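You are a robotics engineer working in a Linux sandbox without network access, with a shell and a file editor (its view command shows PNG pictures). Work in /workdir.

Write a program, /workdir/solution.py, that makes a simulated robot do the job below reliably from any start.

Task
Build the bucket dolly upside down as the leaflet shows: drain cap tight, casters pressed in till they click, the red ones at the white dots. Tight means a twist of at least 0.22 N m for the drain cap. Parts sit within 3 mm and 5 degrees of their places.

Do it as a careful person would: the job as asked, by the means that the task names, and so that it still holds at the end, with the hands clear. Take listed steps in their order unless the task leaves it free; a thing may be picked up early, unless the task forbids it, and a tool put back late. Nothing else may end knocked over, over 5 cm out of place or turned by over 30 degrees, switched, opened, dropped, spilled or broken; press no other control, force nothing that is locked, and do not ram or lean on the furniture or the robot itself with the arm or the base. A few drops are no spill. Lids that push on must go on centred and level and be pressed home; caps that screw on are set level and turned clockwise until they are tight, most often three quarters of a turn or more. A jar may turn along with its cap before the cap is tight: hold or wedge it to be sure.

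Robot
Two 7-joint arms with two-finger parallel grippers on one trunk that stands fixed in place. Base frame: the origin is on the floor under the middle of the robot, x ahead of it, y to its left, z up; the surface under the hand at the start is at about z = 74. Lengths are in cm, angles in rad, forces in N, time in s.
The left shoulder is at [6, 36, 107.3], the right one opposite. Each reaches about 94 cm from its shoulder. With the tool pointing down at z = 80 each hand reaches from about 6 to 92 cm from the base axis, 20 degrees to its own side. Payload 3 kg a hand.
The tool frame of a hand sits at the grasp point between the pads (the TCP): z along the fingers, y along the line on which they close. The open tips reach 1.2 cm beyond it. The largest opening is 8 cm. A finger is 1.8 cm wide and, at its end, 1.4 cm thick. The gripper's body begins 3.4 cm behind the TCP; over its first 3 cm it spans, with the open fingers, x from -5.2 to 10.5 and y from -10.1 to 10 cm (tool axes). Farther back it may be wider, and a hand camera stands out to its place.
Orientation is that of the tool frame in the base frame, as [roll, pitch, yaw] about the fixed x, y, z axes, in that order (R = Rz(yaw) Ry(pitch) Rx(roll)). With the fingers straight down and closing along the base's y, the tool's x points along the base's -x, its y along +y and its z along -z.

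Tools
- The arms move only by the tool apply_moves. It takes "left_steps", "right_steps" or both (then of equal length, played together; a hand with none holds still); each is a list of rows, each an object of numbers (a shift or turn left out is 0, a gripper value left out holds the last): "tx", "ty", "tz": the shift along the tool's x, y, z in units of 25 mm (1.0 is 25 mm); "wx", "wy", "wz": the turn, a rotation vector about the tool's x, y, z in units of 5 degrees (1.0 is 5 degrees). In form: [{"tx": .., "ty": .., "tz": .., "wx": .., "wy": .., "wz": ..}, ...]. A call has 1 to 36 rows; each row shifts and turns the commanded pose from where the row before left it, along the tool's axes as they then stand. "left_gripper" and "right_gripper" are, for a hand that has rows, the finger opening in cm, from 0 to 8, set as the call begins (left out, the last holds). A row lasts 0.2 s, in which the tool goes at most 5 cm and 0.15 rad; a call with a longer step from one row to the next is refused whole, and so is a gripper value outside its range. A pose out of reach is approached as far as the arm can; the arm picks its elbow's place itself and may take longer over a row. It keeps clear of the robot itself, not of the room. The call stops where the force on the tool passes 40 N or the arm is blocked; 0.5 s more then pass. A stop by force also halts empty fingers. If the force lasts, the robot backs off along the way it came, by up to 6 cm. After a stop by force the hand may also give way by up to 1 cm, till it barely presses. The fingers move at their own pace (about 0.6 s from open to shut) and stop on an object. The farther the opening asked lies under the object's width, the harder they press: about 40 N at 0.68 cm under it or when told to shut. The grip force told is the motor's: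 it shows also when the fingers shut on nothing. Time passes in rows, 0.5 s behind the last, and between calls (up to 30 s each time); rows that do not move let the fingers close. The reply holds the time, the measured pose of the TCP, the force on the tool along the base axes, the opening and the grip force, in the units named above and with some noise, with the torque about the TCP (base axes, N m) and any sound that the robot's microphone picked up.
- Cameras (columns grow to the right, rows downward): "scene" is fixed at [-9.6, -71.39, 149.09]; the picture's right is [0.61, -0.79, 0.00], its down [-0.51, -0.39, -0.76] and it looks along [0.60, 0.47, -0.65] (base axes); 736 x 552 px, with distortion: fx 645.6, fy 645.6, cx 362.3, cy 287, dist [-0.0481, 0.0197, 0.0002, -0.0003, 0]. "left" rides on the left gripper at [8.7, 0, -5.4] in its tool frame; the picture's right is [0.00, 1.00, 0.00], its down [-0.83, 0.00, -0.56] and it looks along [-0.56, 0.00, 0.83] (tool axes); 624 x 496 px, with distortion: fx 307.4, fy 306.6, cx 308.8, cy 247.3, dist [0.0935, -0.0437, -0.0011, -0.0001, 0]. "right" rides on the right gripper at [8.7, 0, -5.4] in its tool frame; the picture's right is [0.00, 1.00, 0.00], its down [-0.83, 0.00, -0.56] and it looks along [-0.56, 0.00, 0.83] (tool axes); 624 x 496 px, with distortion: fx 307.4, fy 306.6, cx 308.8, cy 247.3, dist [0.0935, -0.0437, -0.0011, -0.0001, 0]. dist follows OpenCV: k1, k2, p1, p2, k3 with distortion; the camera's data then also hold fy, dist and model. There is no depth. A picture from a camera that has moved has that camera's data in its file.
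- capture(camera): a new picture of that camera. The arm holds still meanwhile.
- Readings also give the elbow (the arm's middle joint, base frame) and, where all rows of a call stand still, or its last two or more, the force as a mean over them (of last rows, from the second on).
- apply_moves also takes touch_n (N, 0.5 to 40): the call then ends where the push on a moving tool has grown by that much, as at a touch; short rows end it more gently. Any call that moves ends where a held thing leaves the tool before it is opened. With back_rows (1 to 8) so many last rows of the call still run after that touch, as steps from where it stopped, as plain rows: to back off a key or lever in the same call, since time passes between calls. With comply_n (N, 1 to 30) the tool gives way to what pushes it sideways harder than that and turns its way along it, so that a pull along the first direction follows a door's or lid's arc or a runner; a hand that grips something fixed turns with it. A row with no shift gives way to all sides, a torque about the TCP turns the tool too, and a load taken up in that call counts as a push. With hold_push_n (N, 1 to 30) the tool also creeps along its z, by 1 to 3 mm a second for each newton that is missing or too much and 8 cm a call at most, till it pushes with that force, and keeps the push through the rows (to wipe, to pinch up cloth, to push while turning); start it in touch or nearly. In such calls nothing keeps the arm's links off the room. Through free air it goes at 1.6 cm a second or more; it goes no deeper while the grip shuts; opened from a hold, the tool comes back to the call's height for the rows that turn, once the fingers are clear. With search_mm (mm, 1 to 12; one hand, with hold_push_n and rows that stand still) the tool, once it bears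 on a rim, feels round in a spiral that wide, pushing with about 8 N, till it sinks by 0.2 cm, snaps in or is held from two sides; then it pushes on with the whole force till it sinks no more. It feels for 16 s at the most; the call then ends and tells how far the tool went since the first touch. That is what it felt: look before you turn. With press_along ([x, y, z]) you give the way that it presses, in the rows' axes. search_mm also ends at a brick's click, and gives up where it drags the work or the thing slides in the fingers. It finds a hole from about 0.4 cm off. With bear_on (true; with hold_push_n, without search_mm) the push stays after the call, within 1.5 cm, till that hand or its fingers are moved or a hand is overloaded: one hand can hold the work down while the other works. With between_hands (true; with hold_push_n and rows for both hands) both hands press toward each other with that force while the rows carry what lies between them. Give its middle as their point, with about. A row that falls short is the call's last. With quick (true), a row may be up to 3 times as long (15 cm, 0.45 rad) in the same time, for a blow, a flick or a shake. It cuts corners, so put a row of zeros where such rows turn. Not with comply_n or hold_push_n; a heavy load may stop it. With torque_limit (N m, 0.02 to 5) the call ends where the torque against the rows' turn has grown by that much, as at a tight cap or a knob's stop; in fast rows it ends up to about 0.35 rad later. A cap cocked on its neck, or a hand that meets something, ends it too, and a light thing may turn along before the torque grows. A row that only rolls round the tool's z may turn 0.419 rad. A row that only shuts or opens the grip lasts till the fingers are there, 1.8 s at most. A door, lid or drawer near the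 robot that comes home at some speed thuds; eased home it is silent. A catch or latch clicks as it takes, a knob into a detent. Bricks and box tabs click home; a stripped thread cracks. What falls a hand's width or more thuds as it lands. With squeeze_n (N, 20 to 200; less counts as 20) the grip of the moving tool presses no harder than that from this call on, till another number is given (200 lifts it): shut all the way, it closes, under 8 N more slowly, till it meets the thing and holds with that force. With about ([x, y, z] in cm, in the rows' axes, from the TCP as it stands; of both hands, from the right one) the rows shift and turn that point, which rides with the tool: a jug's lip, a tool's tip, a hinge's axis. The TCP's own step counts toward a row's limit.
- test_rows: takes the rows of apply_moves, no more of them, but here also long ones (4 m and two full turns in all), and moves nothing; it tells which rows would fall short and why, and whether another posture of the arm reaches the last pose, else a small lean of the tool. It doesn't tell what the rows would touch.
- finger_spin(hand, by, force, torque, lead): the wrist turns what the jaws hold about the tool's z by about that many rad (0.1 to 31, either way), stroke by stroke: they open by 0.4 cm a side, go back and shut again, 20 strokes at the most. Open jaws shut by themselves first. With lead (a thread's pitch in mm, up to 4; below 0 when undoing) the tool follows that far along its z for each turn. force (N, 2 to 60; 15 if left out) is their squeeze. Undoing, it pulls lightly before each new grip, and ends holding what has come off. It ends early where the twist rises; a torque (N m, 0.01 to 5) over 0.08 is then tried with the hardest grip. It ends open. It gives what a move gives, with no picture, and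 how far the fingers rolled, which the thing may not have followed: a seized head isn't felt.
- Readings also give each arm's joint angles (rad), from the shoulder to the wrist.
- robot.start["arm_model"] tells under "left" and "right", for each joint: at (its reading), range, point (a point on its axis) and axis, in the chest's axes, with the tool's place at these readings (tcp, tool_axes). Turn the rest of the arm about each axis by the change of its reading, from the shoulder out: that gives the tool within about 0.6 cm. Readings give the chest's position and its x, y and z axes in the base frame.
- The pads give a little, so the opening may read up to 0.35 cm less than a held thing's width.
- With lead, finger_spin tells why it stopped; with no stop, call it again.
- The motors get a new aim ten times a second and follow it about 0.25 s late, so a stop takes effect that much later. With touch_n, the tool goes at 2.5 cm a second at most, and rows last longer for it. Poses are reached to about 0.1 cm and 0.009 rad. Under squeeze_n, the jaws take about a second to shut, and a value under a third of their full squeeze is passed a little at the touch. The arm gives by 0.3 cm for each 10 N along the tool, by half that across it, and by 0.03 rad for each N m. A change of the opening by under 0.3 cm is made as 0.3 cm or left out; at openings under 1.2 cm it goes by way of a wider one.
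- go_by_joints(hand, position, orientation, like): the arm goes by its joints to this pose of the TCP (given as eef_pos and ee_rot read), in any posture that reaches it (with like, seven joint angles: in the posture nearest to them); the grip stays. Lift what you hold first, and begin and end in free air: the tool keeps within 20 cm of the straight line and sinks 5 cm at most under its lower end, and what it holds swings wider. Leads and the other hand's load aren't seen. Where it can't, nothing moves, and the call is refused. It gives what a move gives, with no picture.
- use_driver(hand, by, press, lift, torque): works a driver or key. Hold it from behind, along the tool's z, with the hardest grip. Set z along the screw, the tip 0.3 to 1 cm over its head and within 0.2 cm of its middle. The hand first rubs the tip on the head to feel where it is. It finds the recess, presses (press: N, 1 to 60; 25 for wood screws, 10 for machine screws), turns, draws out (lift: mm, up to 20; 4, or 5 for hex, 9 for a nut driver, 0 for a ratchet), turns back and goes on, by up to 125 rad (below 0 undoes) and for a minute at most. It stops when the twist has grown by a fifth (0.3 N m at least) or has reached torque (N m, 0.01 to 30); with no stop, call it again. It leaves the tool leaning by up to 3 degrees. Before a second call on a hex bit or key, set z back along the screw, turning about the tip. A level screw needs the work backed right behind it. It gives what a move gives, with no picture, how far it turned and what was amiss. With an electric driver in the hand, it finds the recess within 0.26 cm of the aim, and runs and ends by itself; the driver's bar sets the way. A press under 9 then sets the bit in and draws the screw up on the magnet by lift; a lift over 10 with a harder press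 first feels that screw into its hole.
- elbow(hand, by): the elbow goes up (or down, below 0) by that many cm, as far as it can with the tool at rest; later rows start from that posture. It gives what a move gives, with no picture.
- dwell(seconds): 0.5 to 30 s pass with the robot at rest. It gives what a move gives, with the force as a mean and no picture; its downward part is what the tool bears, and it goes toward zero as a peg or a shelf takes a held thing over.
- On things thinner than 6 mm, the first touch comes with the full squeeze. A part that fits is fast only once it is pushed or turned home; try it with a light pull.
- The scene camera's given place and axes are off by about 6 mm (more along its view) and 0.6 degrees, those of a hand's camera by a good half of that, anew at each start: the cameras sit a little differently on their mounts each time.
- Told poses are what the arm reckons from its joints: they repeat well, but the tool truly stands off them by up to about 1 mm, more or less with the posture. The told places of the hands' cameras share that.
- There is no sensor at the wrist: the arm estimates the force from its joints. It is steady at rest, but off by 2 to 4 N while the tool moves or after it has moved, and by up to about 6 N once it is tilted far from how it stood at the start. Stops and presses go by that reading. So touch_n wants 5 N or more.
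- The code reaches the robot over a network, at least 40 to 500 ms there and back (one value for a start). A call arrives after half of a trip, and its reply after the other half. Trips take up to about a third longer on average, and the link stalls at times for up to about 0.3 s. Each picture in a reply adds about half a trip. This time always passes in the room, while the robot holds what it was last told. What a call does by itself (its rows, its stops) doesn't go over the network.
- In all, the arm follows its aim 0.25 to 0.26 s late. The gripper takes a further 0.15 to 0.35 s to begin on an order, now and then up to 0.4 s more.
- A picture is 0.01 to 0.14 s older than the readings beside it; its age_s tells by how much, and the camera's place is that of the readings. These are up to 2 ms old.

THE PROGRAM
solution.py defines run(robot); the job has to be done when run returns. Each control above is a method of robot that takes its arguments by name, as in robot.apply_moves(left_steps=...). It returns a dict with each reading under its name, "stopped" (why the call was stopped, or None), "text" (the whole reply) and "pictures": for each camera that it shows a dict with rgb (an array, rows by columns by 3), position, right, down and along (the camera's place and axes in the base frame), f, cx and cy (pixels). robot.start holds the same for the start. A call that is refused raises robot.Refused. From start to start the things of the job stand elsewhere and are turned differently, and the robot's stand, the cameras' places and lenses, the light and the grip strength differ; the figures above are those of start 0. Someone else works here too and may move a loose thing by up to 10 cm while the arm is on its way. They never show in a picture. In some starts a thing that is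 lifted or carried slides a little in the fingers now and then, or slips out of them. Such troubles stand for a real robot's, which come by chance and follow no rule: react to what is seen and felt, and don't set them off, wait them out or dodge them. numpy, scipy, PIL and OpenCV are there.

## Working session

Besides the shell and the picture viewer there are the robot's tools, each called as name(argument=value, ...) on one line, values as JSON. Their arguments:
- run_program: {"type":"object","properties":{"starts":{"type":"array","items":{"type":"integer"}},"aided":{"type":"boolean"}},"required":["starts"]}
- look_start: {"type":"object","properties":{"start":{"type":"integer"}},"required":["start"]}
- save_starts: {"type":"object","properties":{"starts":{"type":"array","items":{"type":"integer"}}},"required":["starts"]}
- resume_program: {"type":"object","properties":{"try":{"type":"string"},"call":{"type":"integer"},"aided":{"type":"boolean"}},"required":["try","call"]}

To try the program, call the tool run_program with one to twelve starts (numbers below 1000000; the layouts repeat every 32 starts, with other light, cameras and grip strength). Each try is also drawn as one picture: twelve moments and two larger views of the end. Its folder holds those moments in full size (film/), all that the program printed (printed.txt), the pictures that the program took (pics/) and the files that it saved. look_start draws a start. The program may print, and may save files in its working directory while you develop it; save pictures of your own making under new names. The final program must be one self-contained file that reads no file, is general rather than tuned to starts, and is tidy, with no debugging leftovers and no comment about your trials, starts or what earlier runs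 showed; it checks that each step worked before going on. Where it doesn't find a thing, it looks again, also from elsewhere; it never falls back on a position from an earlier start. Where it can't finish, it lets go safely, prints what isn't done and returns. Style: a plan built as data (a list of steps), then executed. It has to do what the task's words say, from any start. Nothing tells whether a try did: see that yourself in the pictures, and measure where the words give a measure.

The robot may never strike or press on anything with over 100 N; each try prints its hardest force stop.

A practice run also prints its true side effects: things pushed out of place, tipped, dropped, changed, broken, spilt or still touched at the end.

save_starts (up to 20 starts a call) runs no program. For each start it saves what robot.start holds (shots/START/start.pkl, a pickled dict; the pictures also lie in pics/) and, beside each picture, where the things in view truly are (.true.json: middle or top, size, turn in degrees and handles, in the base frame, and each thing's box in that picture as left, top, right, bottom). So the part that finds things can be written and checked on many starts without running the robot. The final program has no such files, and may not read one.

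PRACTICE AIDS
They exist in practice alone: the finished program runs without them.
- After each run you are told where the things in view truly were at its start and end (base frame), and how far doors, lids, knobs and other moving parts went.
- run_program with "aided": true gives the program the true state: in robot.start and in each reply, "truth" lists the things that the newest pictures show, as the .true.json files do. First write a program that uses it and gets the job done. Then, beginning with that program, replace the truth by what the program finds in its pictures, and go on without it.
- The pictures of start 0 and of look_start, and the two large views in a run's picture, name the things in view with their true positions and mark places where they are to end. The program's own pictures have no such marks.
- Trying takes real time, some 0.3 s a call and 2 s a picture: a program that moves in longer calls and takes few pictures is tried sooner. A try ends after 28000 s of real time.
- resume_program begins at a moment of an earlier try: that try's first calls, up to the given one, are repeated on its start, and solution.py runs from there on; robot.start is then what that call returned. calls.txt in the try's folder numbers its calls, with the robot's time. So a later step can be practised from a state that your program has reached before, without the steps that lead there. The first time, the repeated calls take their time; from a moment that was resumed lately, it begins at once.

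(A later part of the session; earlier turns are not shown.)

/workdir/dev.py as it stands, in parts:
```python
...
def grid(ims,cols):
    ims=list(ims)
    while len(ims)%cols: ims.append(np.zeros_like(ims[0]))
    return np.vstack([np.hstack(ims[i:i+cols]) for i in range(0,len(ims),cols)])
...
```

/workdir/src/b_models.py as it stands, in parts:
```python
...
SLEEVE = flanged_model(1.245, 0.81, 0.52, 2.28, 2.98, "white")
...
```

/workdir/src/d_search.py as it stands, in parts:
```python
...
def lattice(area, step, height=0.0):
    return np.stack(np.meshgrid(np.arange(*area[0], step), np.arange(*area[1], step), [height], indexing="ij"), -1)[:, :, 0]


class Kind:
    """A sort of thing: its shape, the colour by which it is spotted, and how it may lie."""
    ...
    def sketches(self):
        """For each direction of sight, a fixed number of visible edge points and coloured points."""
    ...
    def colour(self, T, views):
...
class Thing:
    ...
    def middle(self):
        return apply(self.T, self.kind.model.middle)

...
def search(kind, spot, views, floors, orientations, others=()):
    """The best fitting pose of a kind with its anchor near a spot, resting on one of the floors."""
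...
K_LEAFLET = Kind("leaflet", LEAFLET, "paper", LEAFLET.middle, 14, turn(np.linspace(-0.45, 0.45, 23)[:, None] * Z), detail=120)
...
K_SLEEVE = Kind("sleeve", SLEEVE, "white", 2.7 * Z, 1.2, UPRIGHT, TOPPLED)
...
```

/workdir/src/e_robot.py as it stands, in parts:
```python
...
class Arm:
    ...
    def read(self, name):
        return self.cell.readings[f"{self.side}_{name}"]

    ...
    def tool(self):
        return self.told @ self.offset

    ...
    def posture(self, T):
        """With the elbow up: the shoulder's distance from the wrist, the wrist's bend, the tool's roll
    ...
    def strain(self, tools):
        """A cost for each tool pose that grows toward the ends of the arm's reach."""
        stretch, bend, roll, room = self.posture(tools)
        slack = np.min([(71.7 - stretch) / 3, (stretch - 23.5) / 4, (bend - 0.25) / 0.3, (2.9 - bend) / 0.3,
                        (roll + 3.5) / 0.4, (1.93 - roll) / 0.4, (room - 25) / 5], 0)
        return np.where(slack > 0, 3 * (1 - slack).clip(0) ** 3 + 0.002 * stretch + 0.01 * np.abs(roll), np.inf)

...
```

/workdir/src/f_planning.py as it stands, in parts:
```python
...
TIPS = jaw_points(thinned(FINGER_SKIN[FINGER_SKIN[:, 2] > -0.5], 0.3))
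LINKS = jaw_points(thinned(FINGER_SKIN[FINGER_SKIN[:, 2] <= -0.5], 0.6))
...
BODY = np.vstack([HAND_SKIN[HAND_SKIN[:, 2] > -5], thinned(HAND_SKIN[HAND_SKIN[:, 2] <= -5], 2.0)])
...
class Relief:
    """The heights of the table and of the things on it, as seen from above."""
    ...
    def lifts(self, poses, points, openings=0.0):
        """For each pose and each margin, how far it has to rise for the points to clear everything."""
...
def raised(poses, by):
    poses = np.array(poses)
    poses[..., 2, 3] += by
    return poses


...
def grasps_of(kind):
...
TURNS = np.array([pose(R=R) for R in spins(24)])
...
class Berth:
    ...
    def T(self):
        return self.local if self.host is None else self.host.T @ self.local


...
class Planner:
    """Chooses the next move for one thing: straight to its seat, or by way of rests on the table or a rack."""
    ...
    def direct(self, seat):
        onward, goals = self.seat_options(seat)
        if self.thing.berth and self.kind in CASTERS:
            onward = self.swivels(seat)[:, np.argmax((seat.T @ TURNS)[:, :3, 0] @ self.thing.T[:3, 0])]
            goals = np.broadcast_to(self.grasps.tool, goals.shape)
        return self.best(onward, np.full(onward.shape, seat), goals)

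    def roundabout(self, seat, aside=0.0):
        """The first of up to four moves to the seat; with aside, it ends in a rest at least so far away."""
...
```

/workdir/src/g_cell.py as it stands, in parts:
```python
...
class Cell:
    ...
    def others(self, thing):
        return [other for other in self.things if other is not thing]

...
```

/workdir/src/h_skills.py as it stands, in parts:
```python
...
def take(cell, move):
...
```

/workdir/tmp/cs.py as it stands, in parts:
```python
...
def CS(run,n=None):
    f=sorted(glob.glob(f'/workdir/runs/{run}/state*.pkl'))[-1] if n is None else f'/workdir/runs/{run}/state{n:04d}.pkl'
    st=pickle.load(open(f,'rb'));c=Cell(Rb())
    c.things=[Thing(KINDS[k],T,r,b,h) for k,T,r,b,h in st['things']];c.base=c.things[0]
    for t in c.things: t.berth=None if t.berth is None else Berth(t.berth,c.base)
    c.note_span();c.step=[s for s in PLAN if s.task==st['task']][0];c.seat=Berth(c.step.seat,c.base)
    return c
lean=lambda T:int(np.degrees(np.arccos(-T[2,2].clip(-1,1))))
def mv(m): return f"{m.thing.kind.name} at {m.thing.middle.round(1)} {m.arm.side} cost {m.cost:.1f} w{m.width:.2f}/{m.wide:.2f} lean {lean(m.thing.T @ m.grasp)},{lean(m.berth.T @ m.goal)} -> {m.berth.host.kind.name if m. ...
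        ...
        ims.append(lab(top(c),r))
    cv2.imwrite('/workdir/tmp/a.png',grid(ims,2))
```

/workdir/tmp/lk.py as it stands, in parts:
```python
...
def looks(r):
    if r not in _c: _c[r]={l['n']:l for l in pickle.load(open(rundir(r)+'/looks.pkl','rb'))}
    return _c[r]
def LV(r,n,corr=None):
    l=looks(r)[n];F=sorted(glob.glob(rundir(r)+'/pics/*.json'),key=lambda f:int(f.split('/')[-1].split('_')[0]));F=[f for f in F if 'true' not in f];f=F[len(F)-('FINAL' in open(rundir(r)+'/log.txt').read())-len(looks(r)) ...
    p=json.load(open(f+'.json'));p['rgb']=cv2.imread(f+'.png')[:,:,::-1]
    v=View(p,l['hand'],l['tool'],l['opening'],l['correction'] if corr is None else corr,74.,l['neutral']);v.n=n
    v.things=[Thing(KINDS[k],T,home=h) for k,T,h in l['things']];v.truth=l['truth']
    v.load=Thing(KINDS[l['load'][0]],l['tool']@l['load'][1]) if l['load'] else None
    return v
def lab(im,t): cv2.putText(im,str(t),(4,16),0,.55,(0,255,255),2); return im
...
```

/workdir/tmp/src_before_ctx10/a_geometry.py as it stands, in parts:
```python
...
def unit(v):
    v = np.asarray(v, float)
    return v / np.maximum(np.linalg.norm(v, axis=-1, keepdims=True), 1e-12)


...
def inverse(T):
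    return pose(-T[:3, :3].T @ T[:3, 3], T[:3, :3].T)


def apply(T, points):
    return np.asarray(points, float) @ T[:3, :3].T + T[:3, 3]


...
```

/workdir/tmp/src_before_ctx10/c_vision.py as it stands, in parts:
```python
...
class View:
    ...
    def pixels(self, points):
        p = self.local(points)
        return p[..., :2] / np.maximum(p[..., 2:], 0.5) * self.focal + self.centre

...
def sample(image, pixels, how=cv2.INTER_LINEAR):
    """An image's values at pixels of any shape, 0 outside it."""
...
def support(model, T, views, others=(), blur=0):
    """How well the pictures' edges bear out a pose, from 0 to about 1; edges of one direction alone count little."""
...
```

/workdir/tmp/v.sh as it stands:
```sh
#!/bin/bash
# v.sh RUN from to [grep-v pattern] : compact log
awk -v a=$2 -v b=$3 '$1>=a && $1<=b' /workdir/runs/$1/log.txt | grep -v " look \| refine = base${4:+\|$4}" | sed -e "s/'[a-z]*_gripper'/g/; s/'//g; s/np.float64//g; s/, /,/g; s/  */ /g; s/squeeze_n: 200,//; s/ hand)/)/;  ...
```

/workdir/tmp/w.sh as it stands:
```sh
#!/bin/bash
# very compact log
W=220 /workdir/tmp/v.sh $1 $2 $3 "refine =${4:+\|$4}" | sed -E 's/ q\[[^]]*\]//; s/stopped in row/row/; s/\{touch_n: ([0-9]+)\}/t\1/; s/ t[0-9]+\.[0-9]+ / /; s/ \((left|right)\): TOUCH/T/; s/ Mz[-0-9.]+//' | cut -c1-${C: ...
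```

```bash
cd /workdir; export OMP_NUM_THREADS=1; cat > tmp/q1.py <<'E'
import sys; sys.path.insert(0,'/workdir/tmp')
from cs import *
r='032_start10'
for n in (438,440,442,444,446,459,461,463,507,509,511):
    v=LV(r,n);t=min([t for t in v.things if t.kind is K_SLEEVE and not t.home],key=lambda t:np.linalg.norm(t.middle-[71,-35,75.5]))
    pts=apply(t.T,K_SLEEVE.sketches[2][np.argmax(Kind.SIGHTS@(apply(inverse(t.T),v.eye)-SLEEVE.middle))])
    print(n,round(support(SLEEVE,t.T,[v]),2),round(K_SLEEVE.colour(t.T,[v]),2),np.sort(sample(v.tones.astype(np.float32),v.pixels(pts))[:,0]))
for n in (402,):
    c=CS(r,n)
    for t in c.loose:
        if t.kind is K_SLEEVE:
            for p in (t.T[:3,3].copy(),[70,-48,76.98],[60,-48,76.98],[50,-45,76.98],[80,-48,76.98]):
                t.T[:3,3]=p
                P=Planner(c,t);print(t.middle,'take',P.take.min(1),np.isfinite(P.take).sum(1),mv(P.roundabout(c.seat)))
g=grasps_of(K_SLEEVE)
for x in g[::4]: print(x.tool[:3,3],int(np.degrees(np.arccos(-x.tool[2,2].clip(-1,1)))),round(x.width,2),x.cost,x.exact)
E
python3 tmp/q1.py
```

```text
438 0.59 0.09 [-0.62 -0.57 -0.52 -0.51 -0.51 -0.47 -0.44 -0.38 -0.27 -0.23 -0.22 -0.19 -0.15 -0.14 -0.13 -0.09]
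440 0.67 0.09 [-0.72 -0.71 -0.7  -0.57 -0.54 -0.49 -0.4  -0.4  -0.36 -0.23 -0.22 -0.2  -0.15 -0.15 -0.11 -0.06]
442 0.58 0.12 [-0.86 -0.84 -0.8  -0.78 -0.75 -0.62 -0.59 -0.57 -0.45 -0.42 -0.28 -0.2  -0.08 -0.07 -0.05  0.03]
444 0.6 0.15 [-0.64 -0.63 -0.59 -0.58 -0.57 -0.55 -0.42 -0.37 -0.31 -0.24 -0.11 -0.1  -0.08 -0.06 -0.05 -0.04]
446 0.6 0.13 [-0.4  -0.37 -0.34 -0.31 -0.25 -0.24 -0.22 -0.21 -0.21 -0.19 -0.18 -0.17 -0.17 -0.14 -0.09 -0.04]
459 0.55 0.06 [-0.69 -0.65 -0.64 -0.64 -0.64 -0.57 -0.49 -0.41 -0.33 -0.27 -0.25 -0.22 -0.18 -0.17 -0.14 -0.13]
461 0.68 0.12 [-0.66 -0.64 -0.63 -0.52 -0.49 -0.44 -0.36 -0.36 -0.34 -0.28 -0.16 -0.15 -0.11 -0.09 -0.06 -0.06]
463 0.49 0.11 [-0.83 -0.76 -0.71 -0.71 -0.68 -0.57 -0.55 -0.52 -0.5  -0.38 -0.37 -0.2  -0.16 -0.05 -0.05 -0.02]
507 0.52 0.13 [-0.83 -0.71 -0.7  -0.69 -0.65 -0.59 -0.55 -0.47 -0.36 -0.27 -0.21 -0.13 -0.1  -0.07 -0.05 -0.03]
509 0.6 0.1 [-0.7  -0.69 -0.67 -0.56 -0.55 -0.47 -0.41 -0.38 -0.33 -0.27 -0.2  -0.17 -0.14 -0.12 -0.11 -0.05]
511 0.6 0.04 [-0.69 -0.63 -0.63 -0.61 -0.57 -0.54 -0.5  -0.47 -0.41 -0.36 -0.33 -0.28 -0.27 -0.19 -0.16 -0.14]
[ 62.6  -34.17  75.49] take [ inf 0.96] [ 0 18] sleeve at [ 62.6 -34.2  75.5] left cost inf w2.49/3.79 lean 179,0 -> table [64.9 40.1 74. ]
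[ 70.   -48.    75.49] take [ inf 0.36] [ 0 20] sleeve at [ 70.  -48.   75.5] left cost inf w2.49/3.79 lean 179,0 -> table [64.9 40.1 74. ]
[ 60.   -48.    75.49] take [inf 0.9] [ 0 18] sleeve at [ 60.  -48.   75.5] left cost inf w2.49/3.79 lean 179,0 -> table [64.9 40.1 74. ]
[ 50.   -45.    75.49] take [ inf 1.56] [ 0 10] sleeve at [ 50.  -45.   75.5] left cost inf w2.49/3.79 lean 179,0 -> table [64.9 40.1 74. ]
[ 80.   -48.    75.49] take [inf 0.4] [ 0 22] sleeve at [ 80.  -48.   75.5] right cost 21.1 w1.62/2.92 lean 56,17 -> table [ 73.9 -38.8  75. ]
[0.  0.  3.3] 0 2.49 0.0 True
[0.   0.   3.52] 0 2.49 0.13199999999999998 True
[0.13 0.   3.29] 11 2.49 0.0 True
[0.18 0.   3.5 ] 11 2.49 0.13199999999999998 True
[0.26 0.   3.25] 22 2.49 0.0 True
[0.34 0.   3.45] 22 2.49 0.13199999999999998 True
[0.38 0.   3.19] 33 2.49 0.0 True
[0.5  0.   3.37] 33 2.49 0.13199999999999998 True
[0.48 0.   3.1 ] 45 2.49 0.0 True
[0.64 0.   3.26] 45 2.49 0.13199999999999998 True
[0.57 0.   3.  ] 56 2.49 0.0 True
[0.75 0.   3.12] 56 2.49 0.13199999999999998 True
[0.63 0.   2.88] 67 2.49 0.0 True
[0.83 0.   2.96] 67 2.49 0.13199999999999998 True
[0.67 0.   2.75] 78 2.49 0.0 True
[0.88 0.   2.8 ] 78 2.49 0.13199999999999998 True
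[0.68 0.   2.62] 89 2.49 0.0 True
[0.9  0.   2.62] 89 2.49 0.13199999999999998 True
[0.67 0.   2.49] 101 2.49 0.0 True
[0.88 0.   2.44] 101 2.49 0.13199999999999998 True
[0.63 0.   2.36] 112 2.49 0.0 True
[0.83 0.   2.28] 112 2.49 0.13199999999999998 True
[0.57 0.   2.24] 123 2.49 0.0 True
[0.75 0.   2.12] 123 2.49 0.13199999999999998 True
[0.48 0.   2.14] 135 2.49 0.0 True
[0.64 0.   1.98] 135 2.49 0.13199999999999998 True
[0.38 0.   2.05] 146 2.49 0.0 True
[0.5  0.   1.87] 146 2.49 0.13199999999999998 True
[0.26 0.   1.99] 157 2.49 0.0 True
[0.34 0.   1.79] 157 2.49 0.13199999999999998 True
[0.13 0.   1.95] 168 2.49 0.0 True
[0.18 0.   1.74] 168 2.49 0.13199999999999998 True
[0.   0.   1.94] 180 2.49 0.0 True
[0.   0.   1.72] 180 2.49 0.13199999999999998 True
[0.49 0.   1.  ] 78 1.62 1.0 True
[0.5 0.  0.9] 89 1.62 1.0 True
[0.49 0.   0.8 ] 101 1.62 1.0 True
[0.46 0.   0.71] 112 1.62 1.0 True
[0.42 0.   0.62] 123 1.62 1.0 True
[0.35 0.   0.55] 135 1.62 1.0 True
[0.28 0.   0.48] 146 1.62 1.0 True
[0.19 0.   0.44] 157 1.62 1.0 True
[0.1  0.   0.41] 168 1.62 1.0 True
[0.  0.  0.4] 180 1.62 1.0 True
[-0.5   0.    1.49] 90 2.98 2.0 False
```

```bash
cd /workdir; for s in 13 12 31 30; do echo "== $s"; grep "MISHAP\|FINAL\|put_away\|draw_out" runs/032_start$s/log.txt | cut -c1-200; done; python3 - <<'E'
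import glob,re
for f in sorted(glob.glob('runs/0[23]*_start*/log.txt')):
    L=open(f).read().split('\n')
    for i,l in enumerate(L):
        if 'left the tool' in l and ' . ' in l:
            p=eval(re.search(r'p(\[.*?\])',l).group(1));kind=[re.search(r'sighted: (.*?) at',x).group(1) for x in L[:i] if 'sighted: ' in x][-1]
            nx=[x for x in L[i:i+150] if ('examine = '+kind in x or 'find_all = '+kind+' [' in x)]
            print(f[5:16],l[:4],kind,p,re.search(r'row \d+',l).group(0),'->',nx[0].strip()[4:90] if nx else None)
E
```

```text
== 13
 348   MISHAP there is no way to take a sleeve
 354   MISHAP there is no way to take a sleeve
 629  FINAL bum78.2 sle79.5 bum78.2 sle79.5 bum78.2 sle79.5 bum78.2 sle79.5 bum78.2 sle79.5 str79.2 gas77.8 cas83.1/-90 cas83.1/-90 cas83.1/-90 cas83.1/-90 baseyaw -0.1
== 12
 537   MISHAP a grey caster did not click
 652  FINAL bum78.2 sle79.5 bum78.2 sle79.5 bum78.2 sle79.5 bum78.2 sle79.5 bum78.2 sle79.5 str79.2 gas77.8 cas83.1/-89 cas83.1/-90 cas83.1/-90 cas83.1/-89 baseyaw 0.3
== 31
 103    MISHAP the grasp of a strainer failed
 446     MISHAP the right hand was stopped on its way: stopped in row 18 (right hand): the held thing left the tool; the commanded pose is now the measured one
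 468     MISHAP the right hand was stopped on its way: stopped in row 4 (right hand): the held thing left the tool; the commanded pose is now the measured one
 707  FINAL bum78.2 sle79.5 bum78.2 sle79.5 bum78.2 sle79.5 bum78.2 sle79.5 bum78.2 sle79.5 str79.2 gas77.8 cas83.1/-87 cas83.1/-87 cas83.1/-87 cas83.1/-87 baseyaw 2.8
== 30
 554     MISHAP the left hand was stopped on its way: stopped in row 5 (left hand): the held thing left the tool; the commanded pose is now the measured one
 591  FINAL bum78.2 sle79.5 bum78.2 sle79.5 bum78.2 sle79.5 bum78.2 sle79.5 bum78.2 sle79.5 str79.2 gas77.8 cas83.1/-89 cas83.1/-90 cas83.1/-89 cas83.1/-90 baseyaw 1.1
020_start3/  449 grey caster [72.83, -36.82, 78.41] row 7 ->    find_all = grey caster [ 72. -35.  75.]r0.63
022_start9/  338 red caster [51.58, 14.71, 88.8] row 4 -> None
024_start10  210 bumper [74.76, -37.53, 84.99] row 4 ->    find_all = bumper [ 74. -41.  75.]r0.86
024_start11  474 red caster [47.82, -33.14, 87.11] row 3 ->    find_all = red caster [ 50. -33.  75.]r0.65
024_start12  291 sleeve [66.95, -15.26, 80.24] row 8 ->    find_all = sleeve [ 67. -10.  75.]r0.42
024_start14   96 sleeve [82.19, 41.17, 79.59] row 7 ->    find_all = sleeve [83. 43. 75.]r0.65
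024_start15  296 sleeve [68.03, 5.94, 86.64] row 14 ->    find_all = sleeve [69. -0. 79.]r0.85
024_start15  561 grey caster [71.23, -39.61, 87.29] row 3 ->    find_all = grey caster [ 68. -36.  75.]r0.56
024_start15  582 grey caster [69.68, -37.1, 78.74] row 8 ->    find_all = grey caster [ 67. -36.  75.]r0.58
028_start14  615 grey caster [80.58, 42.2, 86.6] row 4 ->    find_all = grey caster [82. 40. 76.]r0.58
029_start13  105 gasket [66.28, -6.35, 81.76] row 8 -> None
030_start21  274 bumper [50.38, -38.2, 83.82] row 4 ->    find_all = bumper [ 49. -46.  75.]r0.81
030_start21  569 grey caster [38.33, 26.82, 78.34] row 6 ->    find_all = grey caster [41. 30. 75.]r0.61
031_start26  592 red caster [54.5, -13.97, 89.85] row 14 ->    find_all = red caster [ 65. -12.  77.]r0.42
031_start26  748 grey caster [81.71, 52.33, 78.27] row 7 ->    find_all = grey caster [85. 57. 75.]r0.54
031_start26  785 grey caster [78.76, 37.78, 93.07] row 9 ->    find_all = grey caster [80. 51. 75.]r0.53
031_start28  540 red caster [78.82, 50.12, 89.55] row 4 ->    find_all = red caster [83. 57. 76.]r0.62
031_start29  396 sleeve [53.53, -12.79, 86.37] row 19 ->    find_all = sleeve [ 56. -15.  79.]r0.52 [ 37. -30.  75.]r0.25
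031_start29  551 grey caster [83.38, -41.98, 91.4] row 5 ->    find_all = grey caster [ 77. -47.  77.]r0.60
031_start29  630 grey caster [79.17, -26.62, 77.96] row 14 ->    find_all = grey caster [ 80. -28.  75.]r0.64
032_start10  348 sleeve [64.47, -27.78, 85.71] row 8 ->    find_all = sleeve [ 63. -34.  75.]r0.32
032_start11  488 red caster [65.22, 48.92, 94.26] row 5 -> None
032_start30  554 grey caster [60.35, 40.03, 83.22] row 5 ->    find_all = grey caster [53. 48. 76.]r0.55
032_start31  446 red caster [65.86, -29.72, 80.38] row 18 ->    find_all = red caster [ 55. -31.  75.]r0.64
032_start31  468 red caster [65.96, -29.87, 79.41] row 4 ->    find_all = red caster [ 67. -27.  75.]r0.62
```

```bash
cd /workdir; C=170 tmp/w.sh 032_start13 344 372 | grep -v "^ *[0-9]* \. r[0-9]* {g: 8"; echo; C=170 tmp/w.sh 032_start12 515 560; echo; C=170 tmp/w.sh 032_start31 94 112
```

```text
 344 refit = [68.57,-5.7,73.99] up[-0.0,0.0,1.0] yaw-0.3 s0.82
 348 refit = [68.54,-5.7,73.99] up[-0.0,-0.0,1.0] yaw-0.3 s0.80
 348 seated = True
 348 carry_out: ===== sleeve into socket 5 real 955s cpu 120s
 348 MISHAP there is no way to take a sleeve
 348 carry_out: ===== sleeve into socket 5 real 956s cpu 121s
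 348 seek: [(sleeve,1)]
 354 find_all = sleeve [ 95. -39. 75.]r0.74
 354 MISHAP there is no way to take a sleeve
 354 carry_out: ===== sleeve into socket 5 real 968s cpu 128s
 354 seek: [(sleeve,1)]
 360 find_all = sleeve [ 95. -39. 75.]r0.74
 360 sighted: sleeve at [ 94.8 -38.6 75.5] right cost 7.6 w2.49/3.79 lean 33,33 -> base [ 72.9 -19.2 77.9]
 361 . r13 {g: 3.79} p[94.35,-38.7,87.43] F[-0.1,2.1,0.2] w3.8 
 362 locate = True sleeve r0.76 [94.78,-38.54,74.0] up[0.0,-0.0,1.0] yaw-2.6 TRUTH d[0.08,0.16,-0.01] tilt0 yaw-171.0
 362 sighted = True
 362 take: 
 363 . r5 {g: 3.79} p[94.19,-38.58,78.91] F[1.1,2.2,-0.1] w3.8 
 364 . r6 t8 p[94.31,-38.54,77.38] F[1.6,2.5,1.1] w3.8 
 365 . r1 {g: 0.0} p[94.32,-38.52,77.42] F[1.4,0.2,1.9] w2.38 
 365 enter: 
 366 . r8 t20 p[94.34,-38.55,80.35] F[0.7,1.7,0.0] w2.38 
 367 . r19 p[70.01,-16.76,87.32] F[-0.1,2.2,-1.4] w2.38 
 368 regard_load: PRIOR d[-0.01,0.13,-0.02] tilt33 yaw-92.0
 368 regard_load = in tool: d[0. 0. 0.] [0. 0. 0.]
 368 refit = [68.56,-5.68,74.0] up[-0.0,-0.0,1.0] yaw-0.3 s0.71
 368 aim = [72.76,-19.64,81.33] up[0.15,0.54,-0.83] yaw-105.3 HELD d[-0.01,0.13,-0.02] tilt33 yaw-92.0
 369 . r8 p[72.88,-19.67,84.78] F[-0.1,2.6,2.6] w2.38 
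 370 . r1 p[72.78,-19.63,84.69] F[0.2,1.4,1.9] w2.38 
 371 . r24 t7 p[72.77,-19.7,81.77] F[-2.0,1.5,2.5] w2.38 row 24T 
 372 . r1 p[72.78,-19.7,81.86] F[-0.8,2.2,1.4] w2.38 

 515 . l16 t7 p[72.26,2.91,87.31] F[0.2,-0.1,0.0] w2.79 row 4T 
 516 . l4 p[72.39,2.57,87.89] F[-0.9,-0.5,0.0] w2.79 
 517 . l20 t7 p[72.48,2.47,87.26] F[1.1,-0.6,-0.6] w2.79 row 9T 
 518 . l16 t7 p[72.45,2.49,87.26] F[1.3,-1.4,0.5] w2.79 row 4T 
 519 . l6 p[72.48,3.45,87.87] F[-0.8,-2.6,-1.8] w2.79 
 520 . l20 t7 p[72.45,3.46,87.35] F[1.2,-0.4,-0.3] w2.79 row 8T 
 521 . l16 t7 p[72.47,3.43,87.35] F[2.4,-0.1,-2.2] w2.79 row 5T 
 522 . l6 p[72.41,2.28,87.89] F[1.4,0.4,-0.6] w2.79 
 523 . l20 t7 p[72.45,2.29,87.07] F[0.4,-1.4,-0.5] w2.79 row 10T 
 524 . l14 t7 p[72.46,2.32,86.14] F[5.0,-1.4,0.8] w2.79 row 11T 
 525 regard_load: PRIOR 
 525 regard_load = in tool: d[ 0. -0.02 0.03] [-0. 0.1 0.1]
 525 in_hole = True
 526 . l5 p[72.44,2.32,86.1] F[4.7,-1.0,2.2] w2.79 
 527 . l5 p[72.44,2.32,86.1] F[3.5,-0.4,6.0] w2.79 
 528 . l5 p[72.44,2.32,86.09] F[2.0,-0.2,10.5] w2.79 
 529 . l5 p[72.44,2.32,86.07] F[0.8,0.2,13.9] w2.79 
 530 . l5 p[72.46,2.31,86.06] F[-0.2,0.8,17.0] w2.79 
 531 . l5 p[72.46,2.31,86.02] F[-0.2,-0.1,22.6] w2.79 
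 532 . l5 p[72.49,2.28,86.0] F[-1.4,0.3,25.8] w2.79 
 533 . l5 p[72.5,2.25,85.99] F[-0.7,0.1,28.2] w2.79 
 534 . l5 p[72.51,2.24,85.98] F[-2.1,0.4,34.0] w2.79 
 535 . l5 p[72.64,2.2,86.06] F[-0.5,-2.1,3.5] w2.79 row 3 (left): the force on the tool passed its limit at 42 N (the readings are from after the stop) 
 536 . l1 {g: 4.3} p[72.62,2.22,86.05] F[-0.5,-1.1,-0.3] w4.3 
 537 . l5 p[72.66,2.25,89.44] F[0.5,-0.8,0.2] w4.3 
 537 MISHAP a grey caster did not click
 537 carry_out: ===== grey caster into socket 1 real 1723s cpu 139s
 537 sighted: grey caster at [72.7 2.4 83.9] right cost 0.6 w3.00/4.30 lean 0,0 -> base [72.5 4.4 78.6]
 538 . l18 p[56.14,59.92,109.83] F[1.5,-0.8,0.6] w4.3 
 539 . r16 {g: 4.3} p[72.55,2.17,91.87] F[-0.7,1.2,-1.4] w4.3 
 541 . r3 {g: 4.3} p[64.65,2.22,91.94] F[-1.3,0.9,-0.5] w4.3 
 542 refit = [58.33,4.46,74.0] up[-0.0,0.0,1.0] yaw0.2 s0.75
 542 locate = True grey caster r0.60 [72.52,4.48,78.83] up[0.0,-0.0,1.0] yaw-85.9 
 542 sighted = True
 542 take: 
 543 . r5 {g: 4.3} p[72.67,3.1,89.24] F[-2.1,1.0,0.2] w4.3 
 544 . r14 t8 p[72.64,3.08,85.27] F[-1.6,-0.6,0.9] w4.3 
 545 . r1 {g: 0.0} p[72.64,3.09,85.29] F[-1.8,-0.4,1.0] w2.79 
 545 swivel: 
 546 . r2 t15 p[72.53,3.12,85.42] F[-2.9,-0.1,0.7] w2.79 
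 547 . r5 t7 p[72.53,3.1,85.27] F[-3.1,-1.1,4.4] w2.79 
 548 . r5 p[72.54,3.11,85.26] F[-5.1,-2.5,9.6] w2.79 
 549 . r5 p[72.54,3.11,85.26] F[-6.7,-3.5,13.0] w2.79 
 550 . r5 p[72.56,3.12,85.25] F[-7.8,-4.3,16.1] w2.79 
 551 . r5 p[72.57,3.13,85.24] F[-7.0,-3.9,20.2] w2.79 
 552 . r5 p[72.57,3.13,85.24] F[-8.5,-4.7,23.4] w2.79 
 553 . r5 p[72.58,3.15,85.15] F[-9.9,-5.7,26.9] w2.79 heard: snap heard: snap
 554 . r4 p[72.58,3.15,85.15] F[-3.5,0.2,8.2] w2.79 
 555 . r2 p[72.58,3.15,85.15] F[-1.2,2.1,3.9] w2.79 
 556 . r1 {g: 4.3} p[72.56,3.03,84.94] F[-2.0,0.1,0.5] w4.3 
 557 . r5 p[72.52,3.04,88.43] F[-1.4,1.3,-3.5] w4.3 
 557 carry_out: ===== grey caster into socket 2 real 1821s cpu 140s
 557 sighted: grey caster at [57.9 48.5 75.5] left cost 19.0 w3.65/4.95 lean 15,14 -> table [ 59.5 -26.7 75.5]
 558 . r19 p[56.17,-60.02,109.98] F[-1.2,2.1,-1.8] w4.3 
 559 . l8 {g: 4.95} p[56.31,48.2,82.53] F[0.8,0.8,-2.2] w5.0 

 94 . l1 {g: 7.89} p[73.26,-10.78,76.97] F[-0.3,0.1,0.7] w7.9 
 95 . l5 p[73.39,-10.13,80.34] F[-1.2,0.3,-0.1] w7.9 
 96 . l4 p[70.44,-8.03,82.59] F[-0.7,0.6,0.0] w7.9 
 97 locate = True grey caster r0.68 [71.32,-6.75,75.5] up[0.52,-0.85,-0.0] yaw-148.6 TRUTH d[-0.05,-0.21,-0.0] tilt91 yaw-149.0
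 97 lay_out: =====
 97 carry_out: ===== strainer into the drain real 364s cpu 96s
 97 sighted: strainer at [80.1 17.4 75.2] left cost 0.5 w2.61/3.91 lean 0,0 -> base [57.9 3.9 77.9]
 98 . l31 {g: 3.91} p[80.03,17.46,82.56] F[0.2,2.4,-0.1] w3.9 
 99 locate = True strainer r0.58 [80.1,17.38,74.0] up[0.0,0.0,1.0] yaw5.3 TRUTH d[0.0,-0.12,-0.05] tilt0 yaw114.0
 99 sighted = True
 99 take: 
 100 . l4 {g: 3.91} p[80.14,17.37,78.03] F[-1.2,2.5,0.3] w3.9 
 101 . l5 t8 p[80.16,17.41,76.58] F[-0.9,2.6,1.3] w3.9 
 102 . l1 {squeeze_n: 25,g: 0.0} p[80.16,17.39,76.57] F[-0.7,3.0,1.7] w0.0 
 103 . l1 {g: 3.91} p[80.16,17.39,76.57] F[-0.7,3.0,1.7] w3.9 
 103 MISHAP the grasp of a strainer failed
 103 carry_out: ===== strainer into the drain real 375s cpu 97s
 103 sighted: strainer at [80.1 17.4 75.2] left cost 0.5 w2.61/3.91 lean 0,0 -> base [57.9 3.9 77.9]
 104 . l8 {g: 3.91} p[80.15,17.39,82.59] F[-0.2,2.1,-1.1] w3.9 
 105 locate = False strainer r0.58 [80.1,17.38,74.0] up[0.0,0.0,1.0] yaw5.3 TRUTH d[5.3,0.98,-0.05] tilt0 yaw99.0
 105 sighted = False
 105 carry_out: ===== strainer into the drain real 377s cpu 98s
 105 seek: [(strainer,1)]
 106 . l14 {g: 8.0} p[80.03,13.52,96.66] F[-1.2,0.8,-0.9] w8.0 
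 108 . l15 {g: 8.0} p[70.87,17.47,94.83] F[1.1,0.3,0.6] w8.0 
 110 . l19 {g: 8.0} p[81.94,20.66,96.71] F[0.2,-0.9,-0.5] w8.0 
 111 find_all = strainer [75. 16. 75.]r0.70 [85. 26. 75.]r0.33
 111 sighted: strainer at [74.8 16.3 75.2] left cost 0.5 w2.61/3.91 lean 0,0 -> base [57.9 3.9 77.9]
 112 . l14 {g: 3.91} p[74.84,16.2,82.49] F[1.1,1.4,0.7] w3.88 
```

```bash
cd /workdir; export OMP_NUM_THREADS=1; ls runs/032_start13/state03[45]*; cat > tmp/q2.py <<'E'
import sys; sys.path.insert(0,'/workdir/tmp')
from cs import *
c=CS('032_start13',337) if 0 else None
for f in sorted(glob.glob('/workdir/runs/032_start13/state03[234]*')):
    c=CS('032_start13',int(f[-8:-4]));print(f[-8:-4],c.step.task,[(t.middle,t.T[:3,2]) for t in c.loose if t.kind is K_SLEEVE])
    for t in c.loose:
        if t.kind is K_SLEEVE and t.middle[0]>90:
            P=Planner(c,t);print('  take',P.take.min(1),np.isfinite(P.take).sum(1),[ (lean(t.T@T),round(k,1)) for T,k in zip(P.take_tools[1],P.take[1]) if k<np.inf][::4]);print('  ',mv(P.direct(c.seat)));print('  ',mv(P.roundabout(c.seat)))
E
python3 tmp/q2.py; C=170 tmp/w.sh 032_start12 486 500
```

```text
runs/032_start13/state0348.pkl
runs/032_start13/state0354.pkl
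0326 sleeve into socket 4 [(array([ 63.12, -37.07,  75.49]), array([-0.,  0.,  1.])), (array([ 94.79, -38.59,  75.49]), array([-0., -0.,  1.]))]
  take [inf inf] [0 0] []
   sleeve at [ 94.8 -38.6  75.5] left cost inf w2.49/3.79 lean 0,0 -> base [ 57.  -13.9  77.9]
   sleeve at [ 94.8 -38.6  75.5] left cost inf w2.49/3.79 lean 0,0 -> base [ 57.  -13.9  77.9]
0348 sleeve into socket 5 []
 486 . l16 t7 p[72.5,3.34,87.32] F[1.8,-0.4,0.6] w2.79 row 4T 
 487 . l6 p[72.39,2.2,87.91] F[2.0,0.2,0.3] w2.79 
 488 . l20 t7 p[72.59,2.14,86.29] F[0.0,-1.1,1.1] w2.79 row 15T 
 489 . l9 t7 p[72.61,2.1,86.27] F[4.2,0.9,-1.4] w2.79 row 6T 
 490 . l5 p[72.5,2.12,88.78] F[0.7,0.5,-1.8] w2.79 
 491 . l2 p[72.43,-1.04,91.14] F[2.4,0.4,-1.8] w2.79 
 492 regard_load: PRIOR 
 492 regard_load = in tool: d[ 0.01 0.02 -0. ] [0. 0.9 0.2]
 492 refit = [58.34,4.45,74.0] up[-0.0,0.0,1.0] yaw-0.0 s0.65
 492 aim = [72.51,3.05,85.26] up[-0.02,0.09,-1.0] yaw88.1 HELD 
 493 . l5 p[72.52,2.93,88.6] F[1.6,-1.3,-1.6] w2.79 
 494 . l1 p[72.52,2.93,88.56] F[1.4,0.7,-2.8] w2.79 
 495 . l1 p[72.42,2.96,88.57] F[1.0,-1.1,-2.3] w2.79 
 496 . l24 t7 p[72.47,2.95,87.34] F[0.9,0.4,-0.8] w2.79 row 12T 
 497 . l16 t7 p[72.45,2.97,87.34] F[-0.1,-1.0,1.3] w2.79 row 4T 
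 498 . l3 p[72.45,2.78,87.95] F[1.7,-1.1,-0.8] w2.79 
 499 . l20 t7 p[72.49,2.78,87.32] F[-1.0,-0.4,0.0] w2.79 row 8T 
 500 . l16 t7 p[72.46,2.78,87.32] F[0.5,-1.0,0.6] w2.79 row 6T 
```

```bash
cd /workdir; export OMP_NUM_THREADS=1; cat > tmp/q2.py <<'E'
import sys; sys.path.insert(0,'/workdir/tmp')
from cs import *
c=CS('032_start13',326);a=c.arms[1]
t=[t for t in c.loose if t.kind is K_SLEEVE and t.middle[0]>90][0]
print([(x.kind.name,x.T[:3,3]) for x in c.things if x.kind is K_LEAFLET or np.linalg.norm(x.middle-t.middle)<25])
R=Relief(c.others(t),74.);g=grasps_of(K_SLEEVE)
for x in g[:48]:
    if x.cost>0: continue
    T=t.T@TURNS@x.tool;s,b,r,room=a.posture(T);i=s.argmin()
    print(lean(T[i]),'stretch',s[i].round(1),'bend',b[i].round(2),'roll',r[i].round(2),'strain',a.strain(T[i]).round(1),a.strain(raised(T[i],9)).round(1),'tips',R.lifts(T[i:i+1],TIPS,x.wide)[0],'links',R.lifts(T[i:i+1],LINKS,x.wide)[0],'body',R.lifts(T[i:i+1],BODY,x.wide)[0],'x',T[i][:3,0])
E
python3 tmp/q2.py
```

```text
[('leaflet', array([ 95.36, -11.46,  73.96])), ('sleeve', array([ 94.79, -38.59,  74.  ]))]
0 stretch 80.6 bend 1.24 roll 0.12 strain inf inf tips [-2.15 -2.15 -2.15 -2.15] links [-3.9  -3.9  -3.9  -3.32] body [-0.88 -0.52 84.54 84.54] x [-0.99  0.15 -0.  ]
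0 stretch 80.6 bend 1.24 roll -3.02 strain inf inf tips [-2.15 -2.15 -2.15 -2.15] links [-3.9  -3.9  -3.9  -3.32] body [92.3 92.3 92.3 92.3] x [ 0.99 -0.15  0.  ]
11 stretch 76.9 bend 1.02 roll -3.0 strain inf inf tips [-1.98 -1.98 -1.98 -1.98] links [-3.7 -3.7 -3.7 -3.7] body [90.36 90.36 90.44 90.65] x [ 0.97 -0.15  0.2 ]
11 stretch 76.9 bend 1.02 roll 0.14 strain inf inf tips [-1.98 -1.98 -1.98 -1.98] links [-3.7 -3.7 -3.7 -3.7] body [-2.95 -2.59 -1.96 -0.64] x [-0.97  0.15 -0.2 ]
22 stretch 74.0 bend 0.78 roll -2.97 strain inf inf tips [-1.84 -1.84 -1.84 -1.84] links [-3.46 -3.46 -3.46 -3.46] body [-4.49 -4.13 88.29 88.69] x [ 0.91 -0.14  0.38]
22 stretch 74.0 bend 0.78 roll 0.17 strain inf inf tips [-1.84 -1.84 -1.84 -1.84] links [-3.46 -3.46 -3.46 -3.46] body [-2.91 -2.91 -2.91 -2.18] x [-0.91  0.14 -0.38]
33 stretch 71.9 bend 0.52 roll -2.91 strain inf 0.6 tips [-1.73 -1.73 -1.73 -1.73] links [-3.18 -3.18 -3.18 -3.18] body [-3.82 -3.82 -3.82 -3.81] x [ 0.82 -0.13  0.56]
33 stretch 71.9 bend 0.52 roll 0.23 strain inf 0.6 tips [-1.73 -1.73 -1.73 -1.73] links [-3.18 -3.18 -3.18 -3.18] body [-0.45 -0.45 -0.45 -0.45] x [-0.82  0.13 -0.56]
45 stretch 71.5 bend 0.2 roll -2.4 strain inf inf tips [-1.65 -1.65 -1.65 -1.65] links [-2.89 -2.89 -2.89 -2.89] body [-2.39 -2.39 -2.39 -2.39] x [ 0.7  -0.11  0.71]
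45 stretch 71.5 bend 0.2 roll 0.74 strain inf inf tips [-1.65 -1.65 -1.65 -1.65] links [-2.89 -2.89 -2.89 -2.89] body [1.92 1.92 1.92 1.92] x [-0.7   0.11 -0.71]
56 stretch 72.0 bend 0.61 roll -1.52 strain inf 1.0 tips [-1.61 -1.61 -1.61 -1.61] links [-2.58 -2.58 -2.58 -1.28] body [0.81 1.17 1.8  3.12] x [ 0.43 -0.35  0.83]
56 stretch 72.0 bend 0.61 roll 1.62 strain inf 1.0 tips [-1.61 -1.61 -1.61 -1.61] links [-2.58 -2.58 -2.58 -1.28] body [5. 5. 5. 5.] x [-0.43  0.35 -0.83]
```

```bash
cd /workdir; export OMP_NUM_THREADS=1; cat > tmp/q3.py <<'E'
import sys; sys.path.insert(0,'/workdir/tmp')
from cs import *
ims=[]
for r in ('032_start10','032_start11','032_start12','032_start31','031_start26','031_start28'):
    ns=list(looks(r))[:8];V=[LV(r,n) for n in ns];b=LV(r,list(looks(r))[-1]).things[0].T[:3,3]
    g=lattice(((25,115),(-90,90)),0.25,74.)[::-1,::-1];acc=np.zeros(g.shape[:2]+(3,));w=np.zeros(g.shape[:2])+1e-6
    for v in V:
        p=v.pixels(g);k=sample(v.clear,p,cv2.INTER_NEAREST)*unit(v.eye-g)[...,2]**8
        acc+=k[...,None]*np.exp(sample(v.tones.astype(np.float32),p)[...,:1]);w+=k
    im=(acc/w[...,None]*170).clip(0,255).astype(np.uint8).copy()
    for y in range(-80,81,10): cv2.putText(im,str(y),(int((90-y)*4)-8,355),0,.35,(0,0,255));cv2.line(im,(int((90-y)*4),330),(int((90-y)*4),340),(0,0,255))
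    for x in range(30,111,10): cv2.putText(im,str(x),(2,int((115-x)*4)+3),0,.35,(0,0,255));cv2.line(im,(22,int((115-x)*4)),(32,int((115-x)*4)),(0,0,255))
    ims.append(lab(im,f'{r} {b.round(0)}'))
cv2.imwrite('tmp/a.png',grid(ims,2))
E
python3 tmp/q3.py
```

```text
(no output)
```

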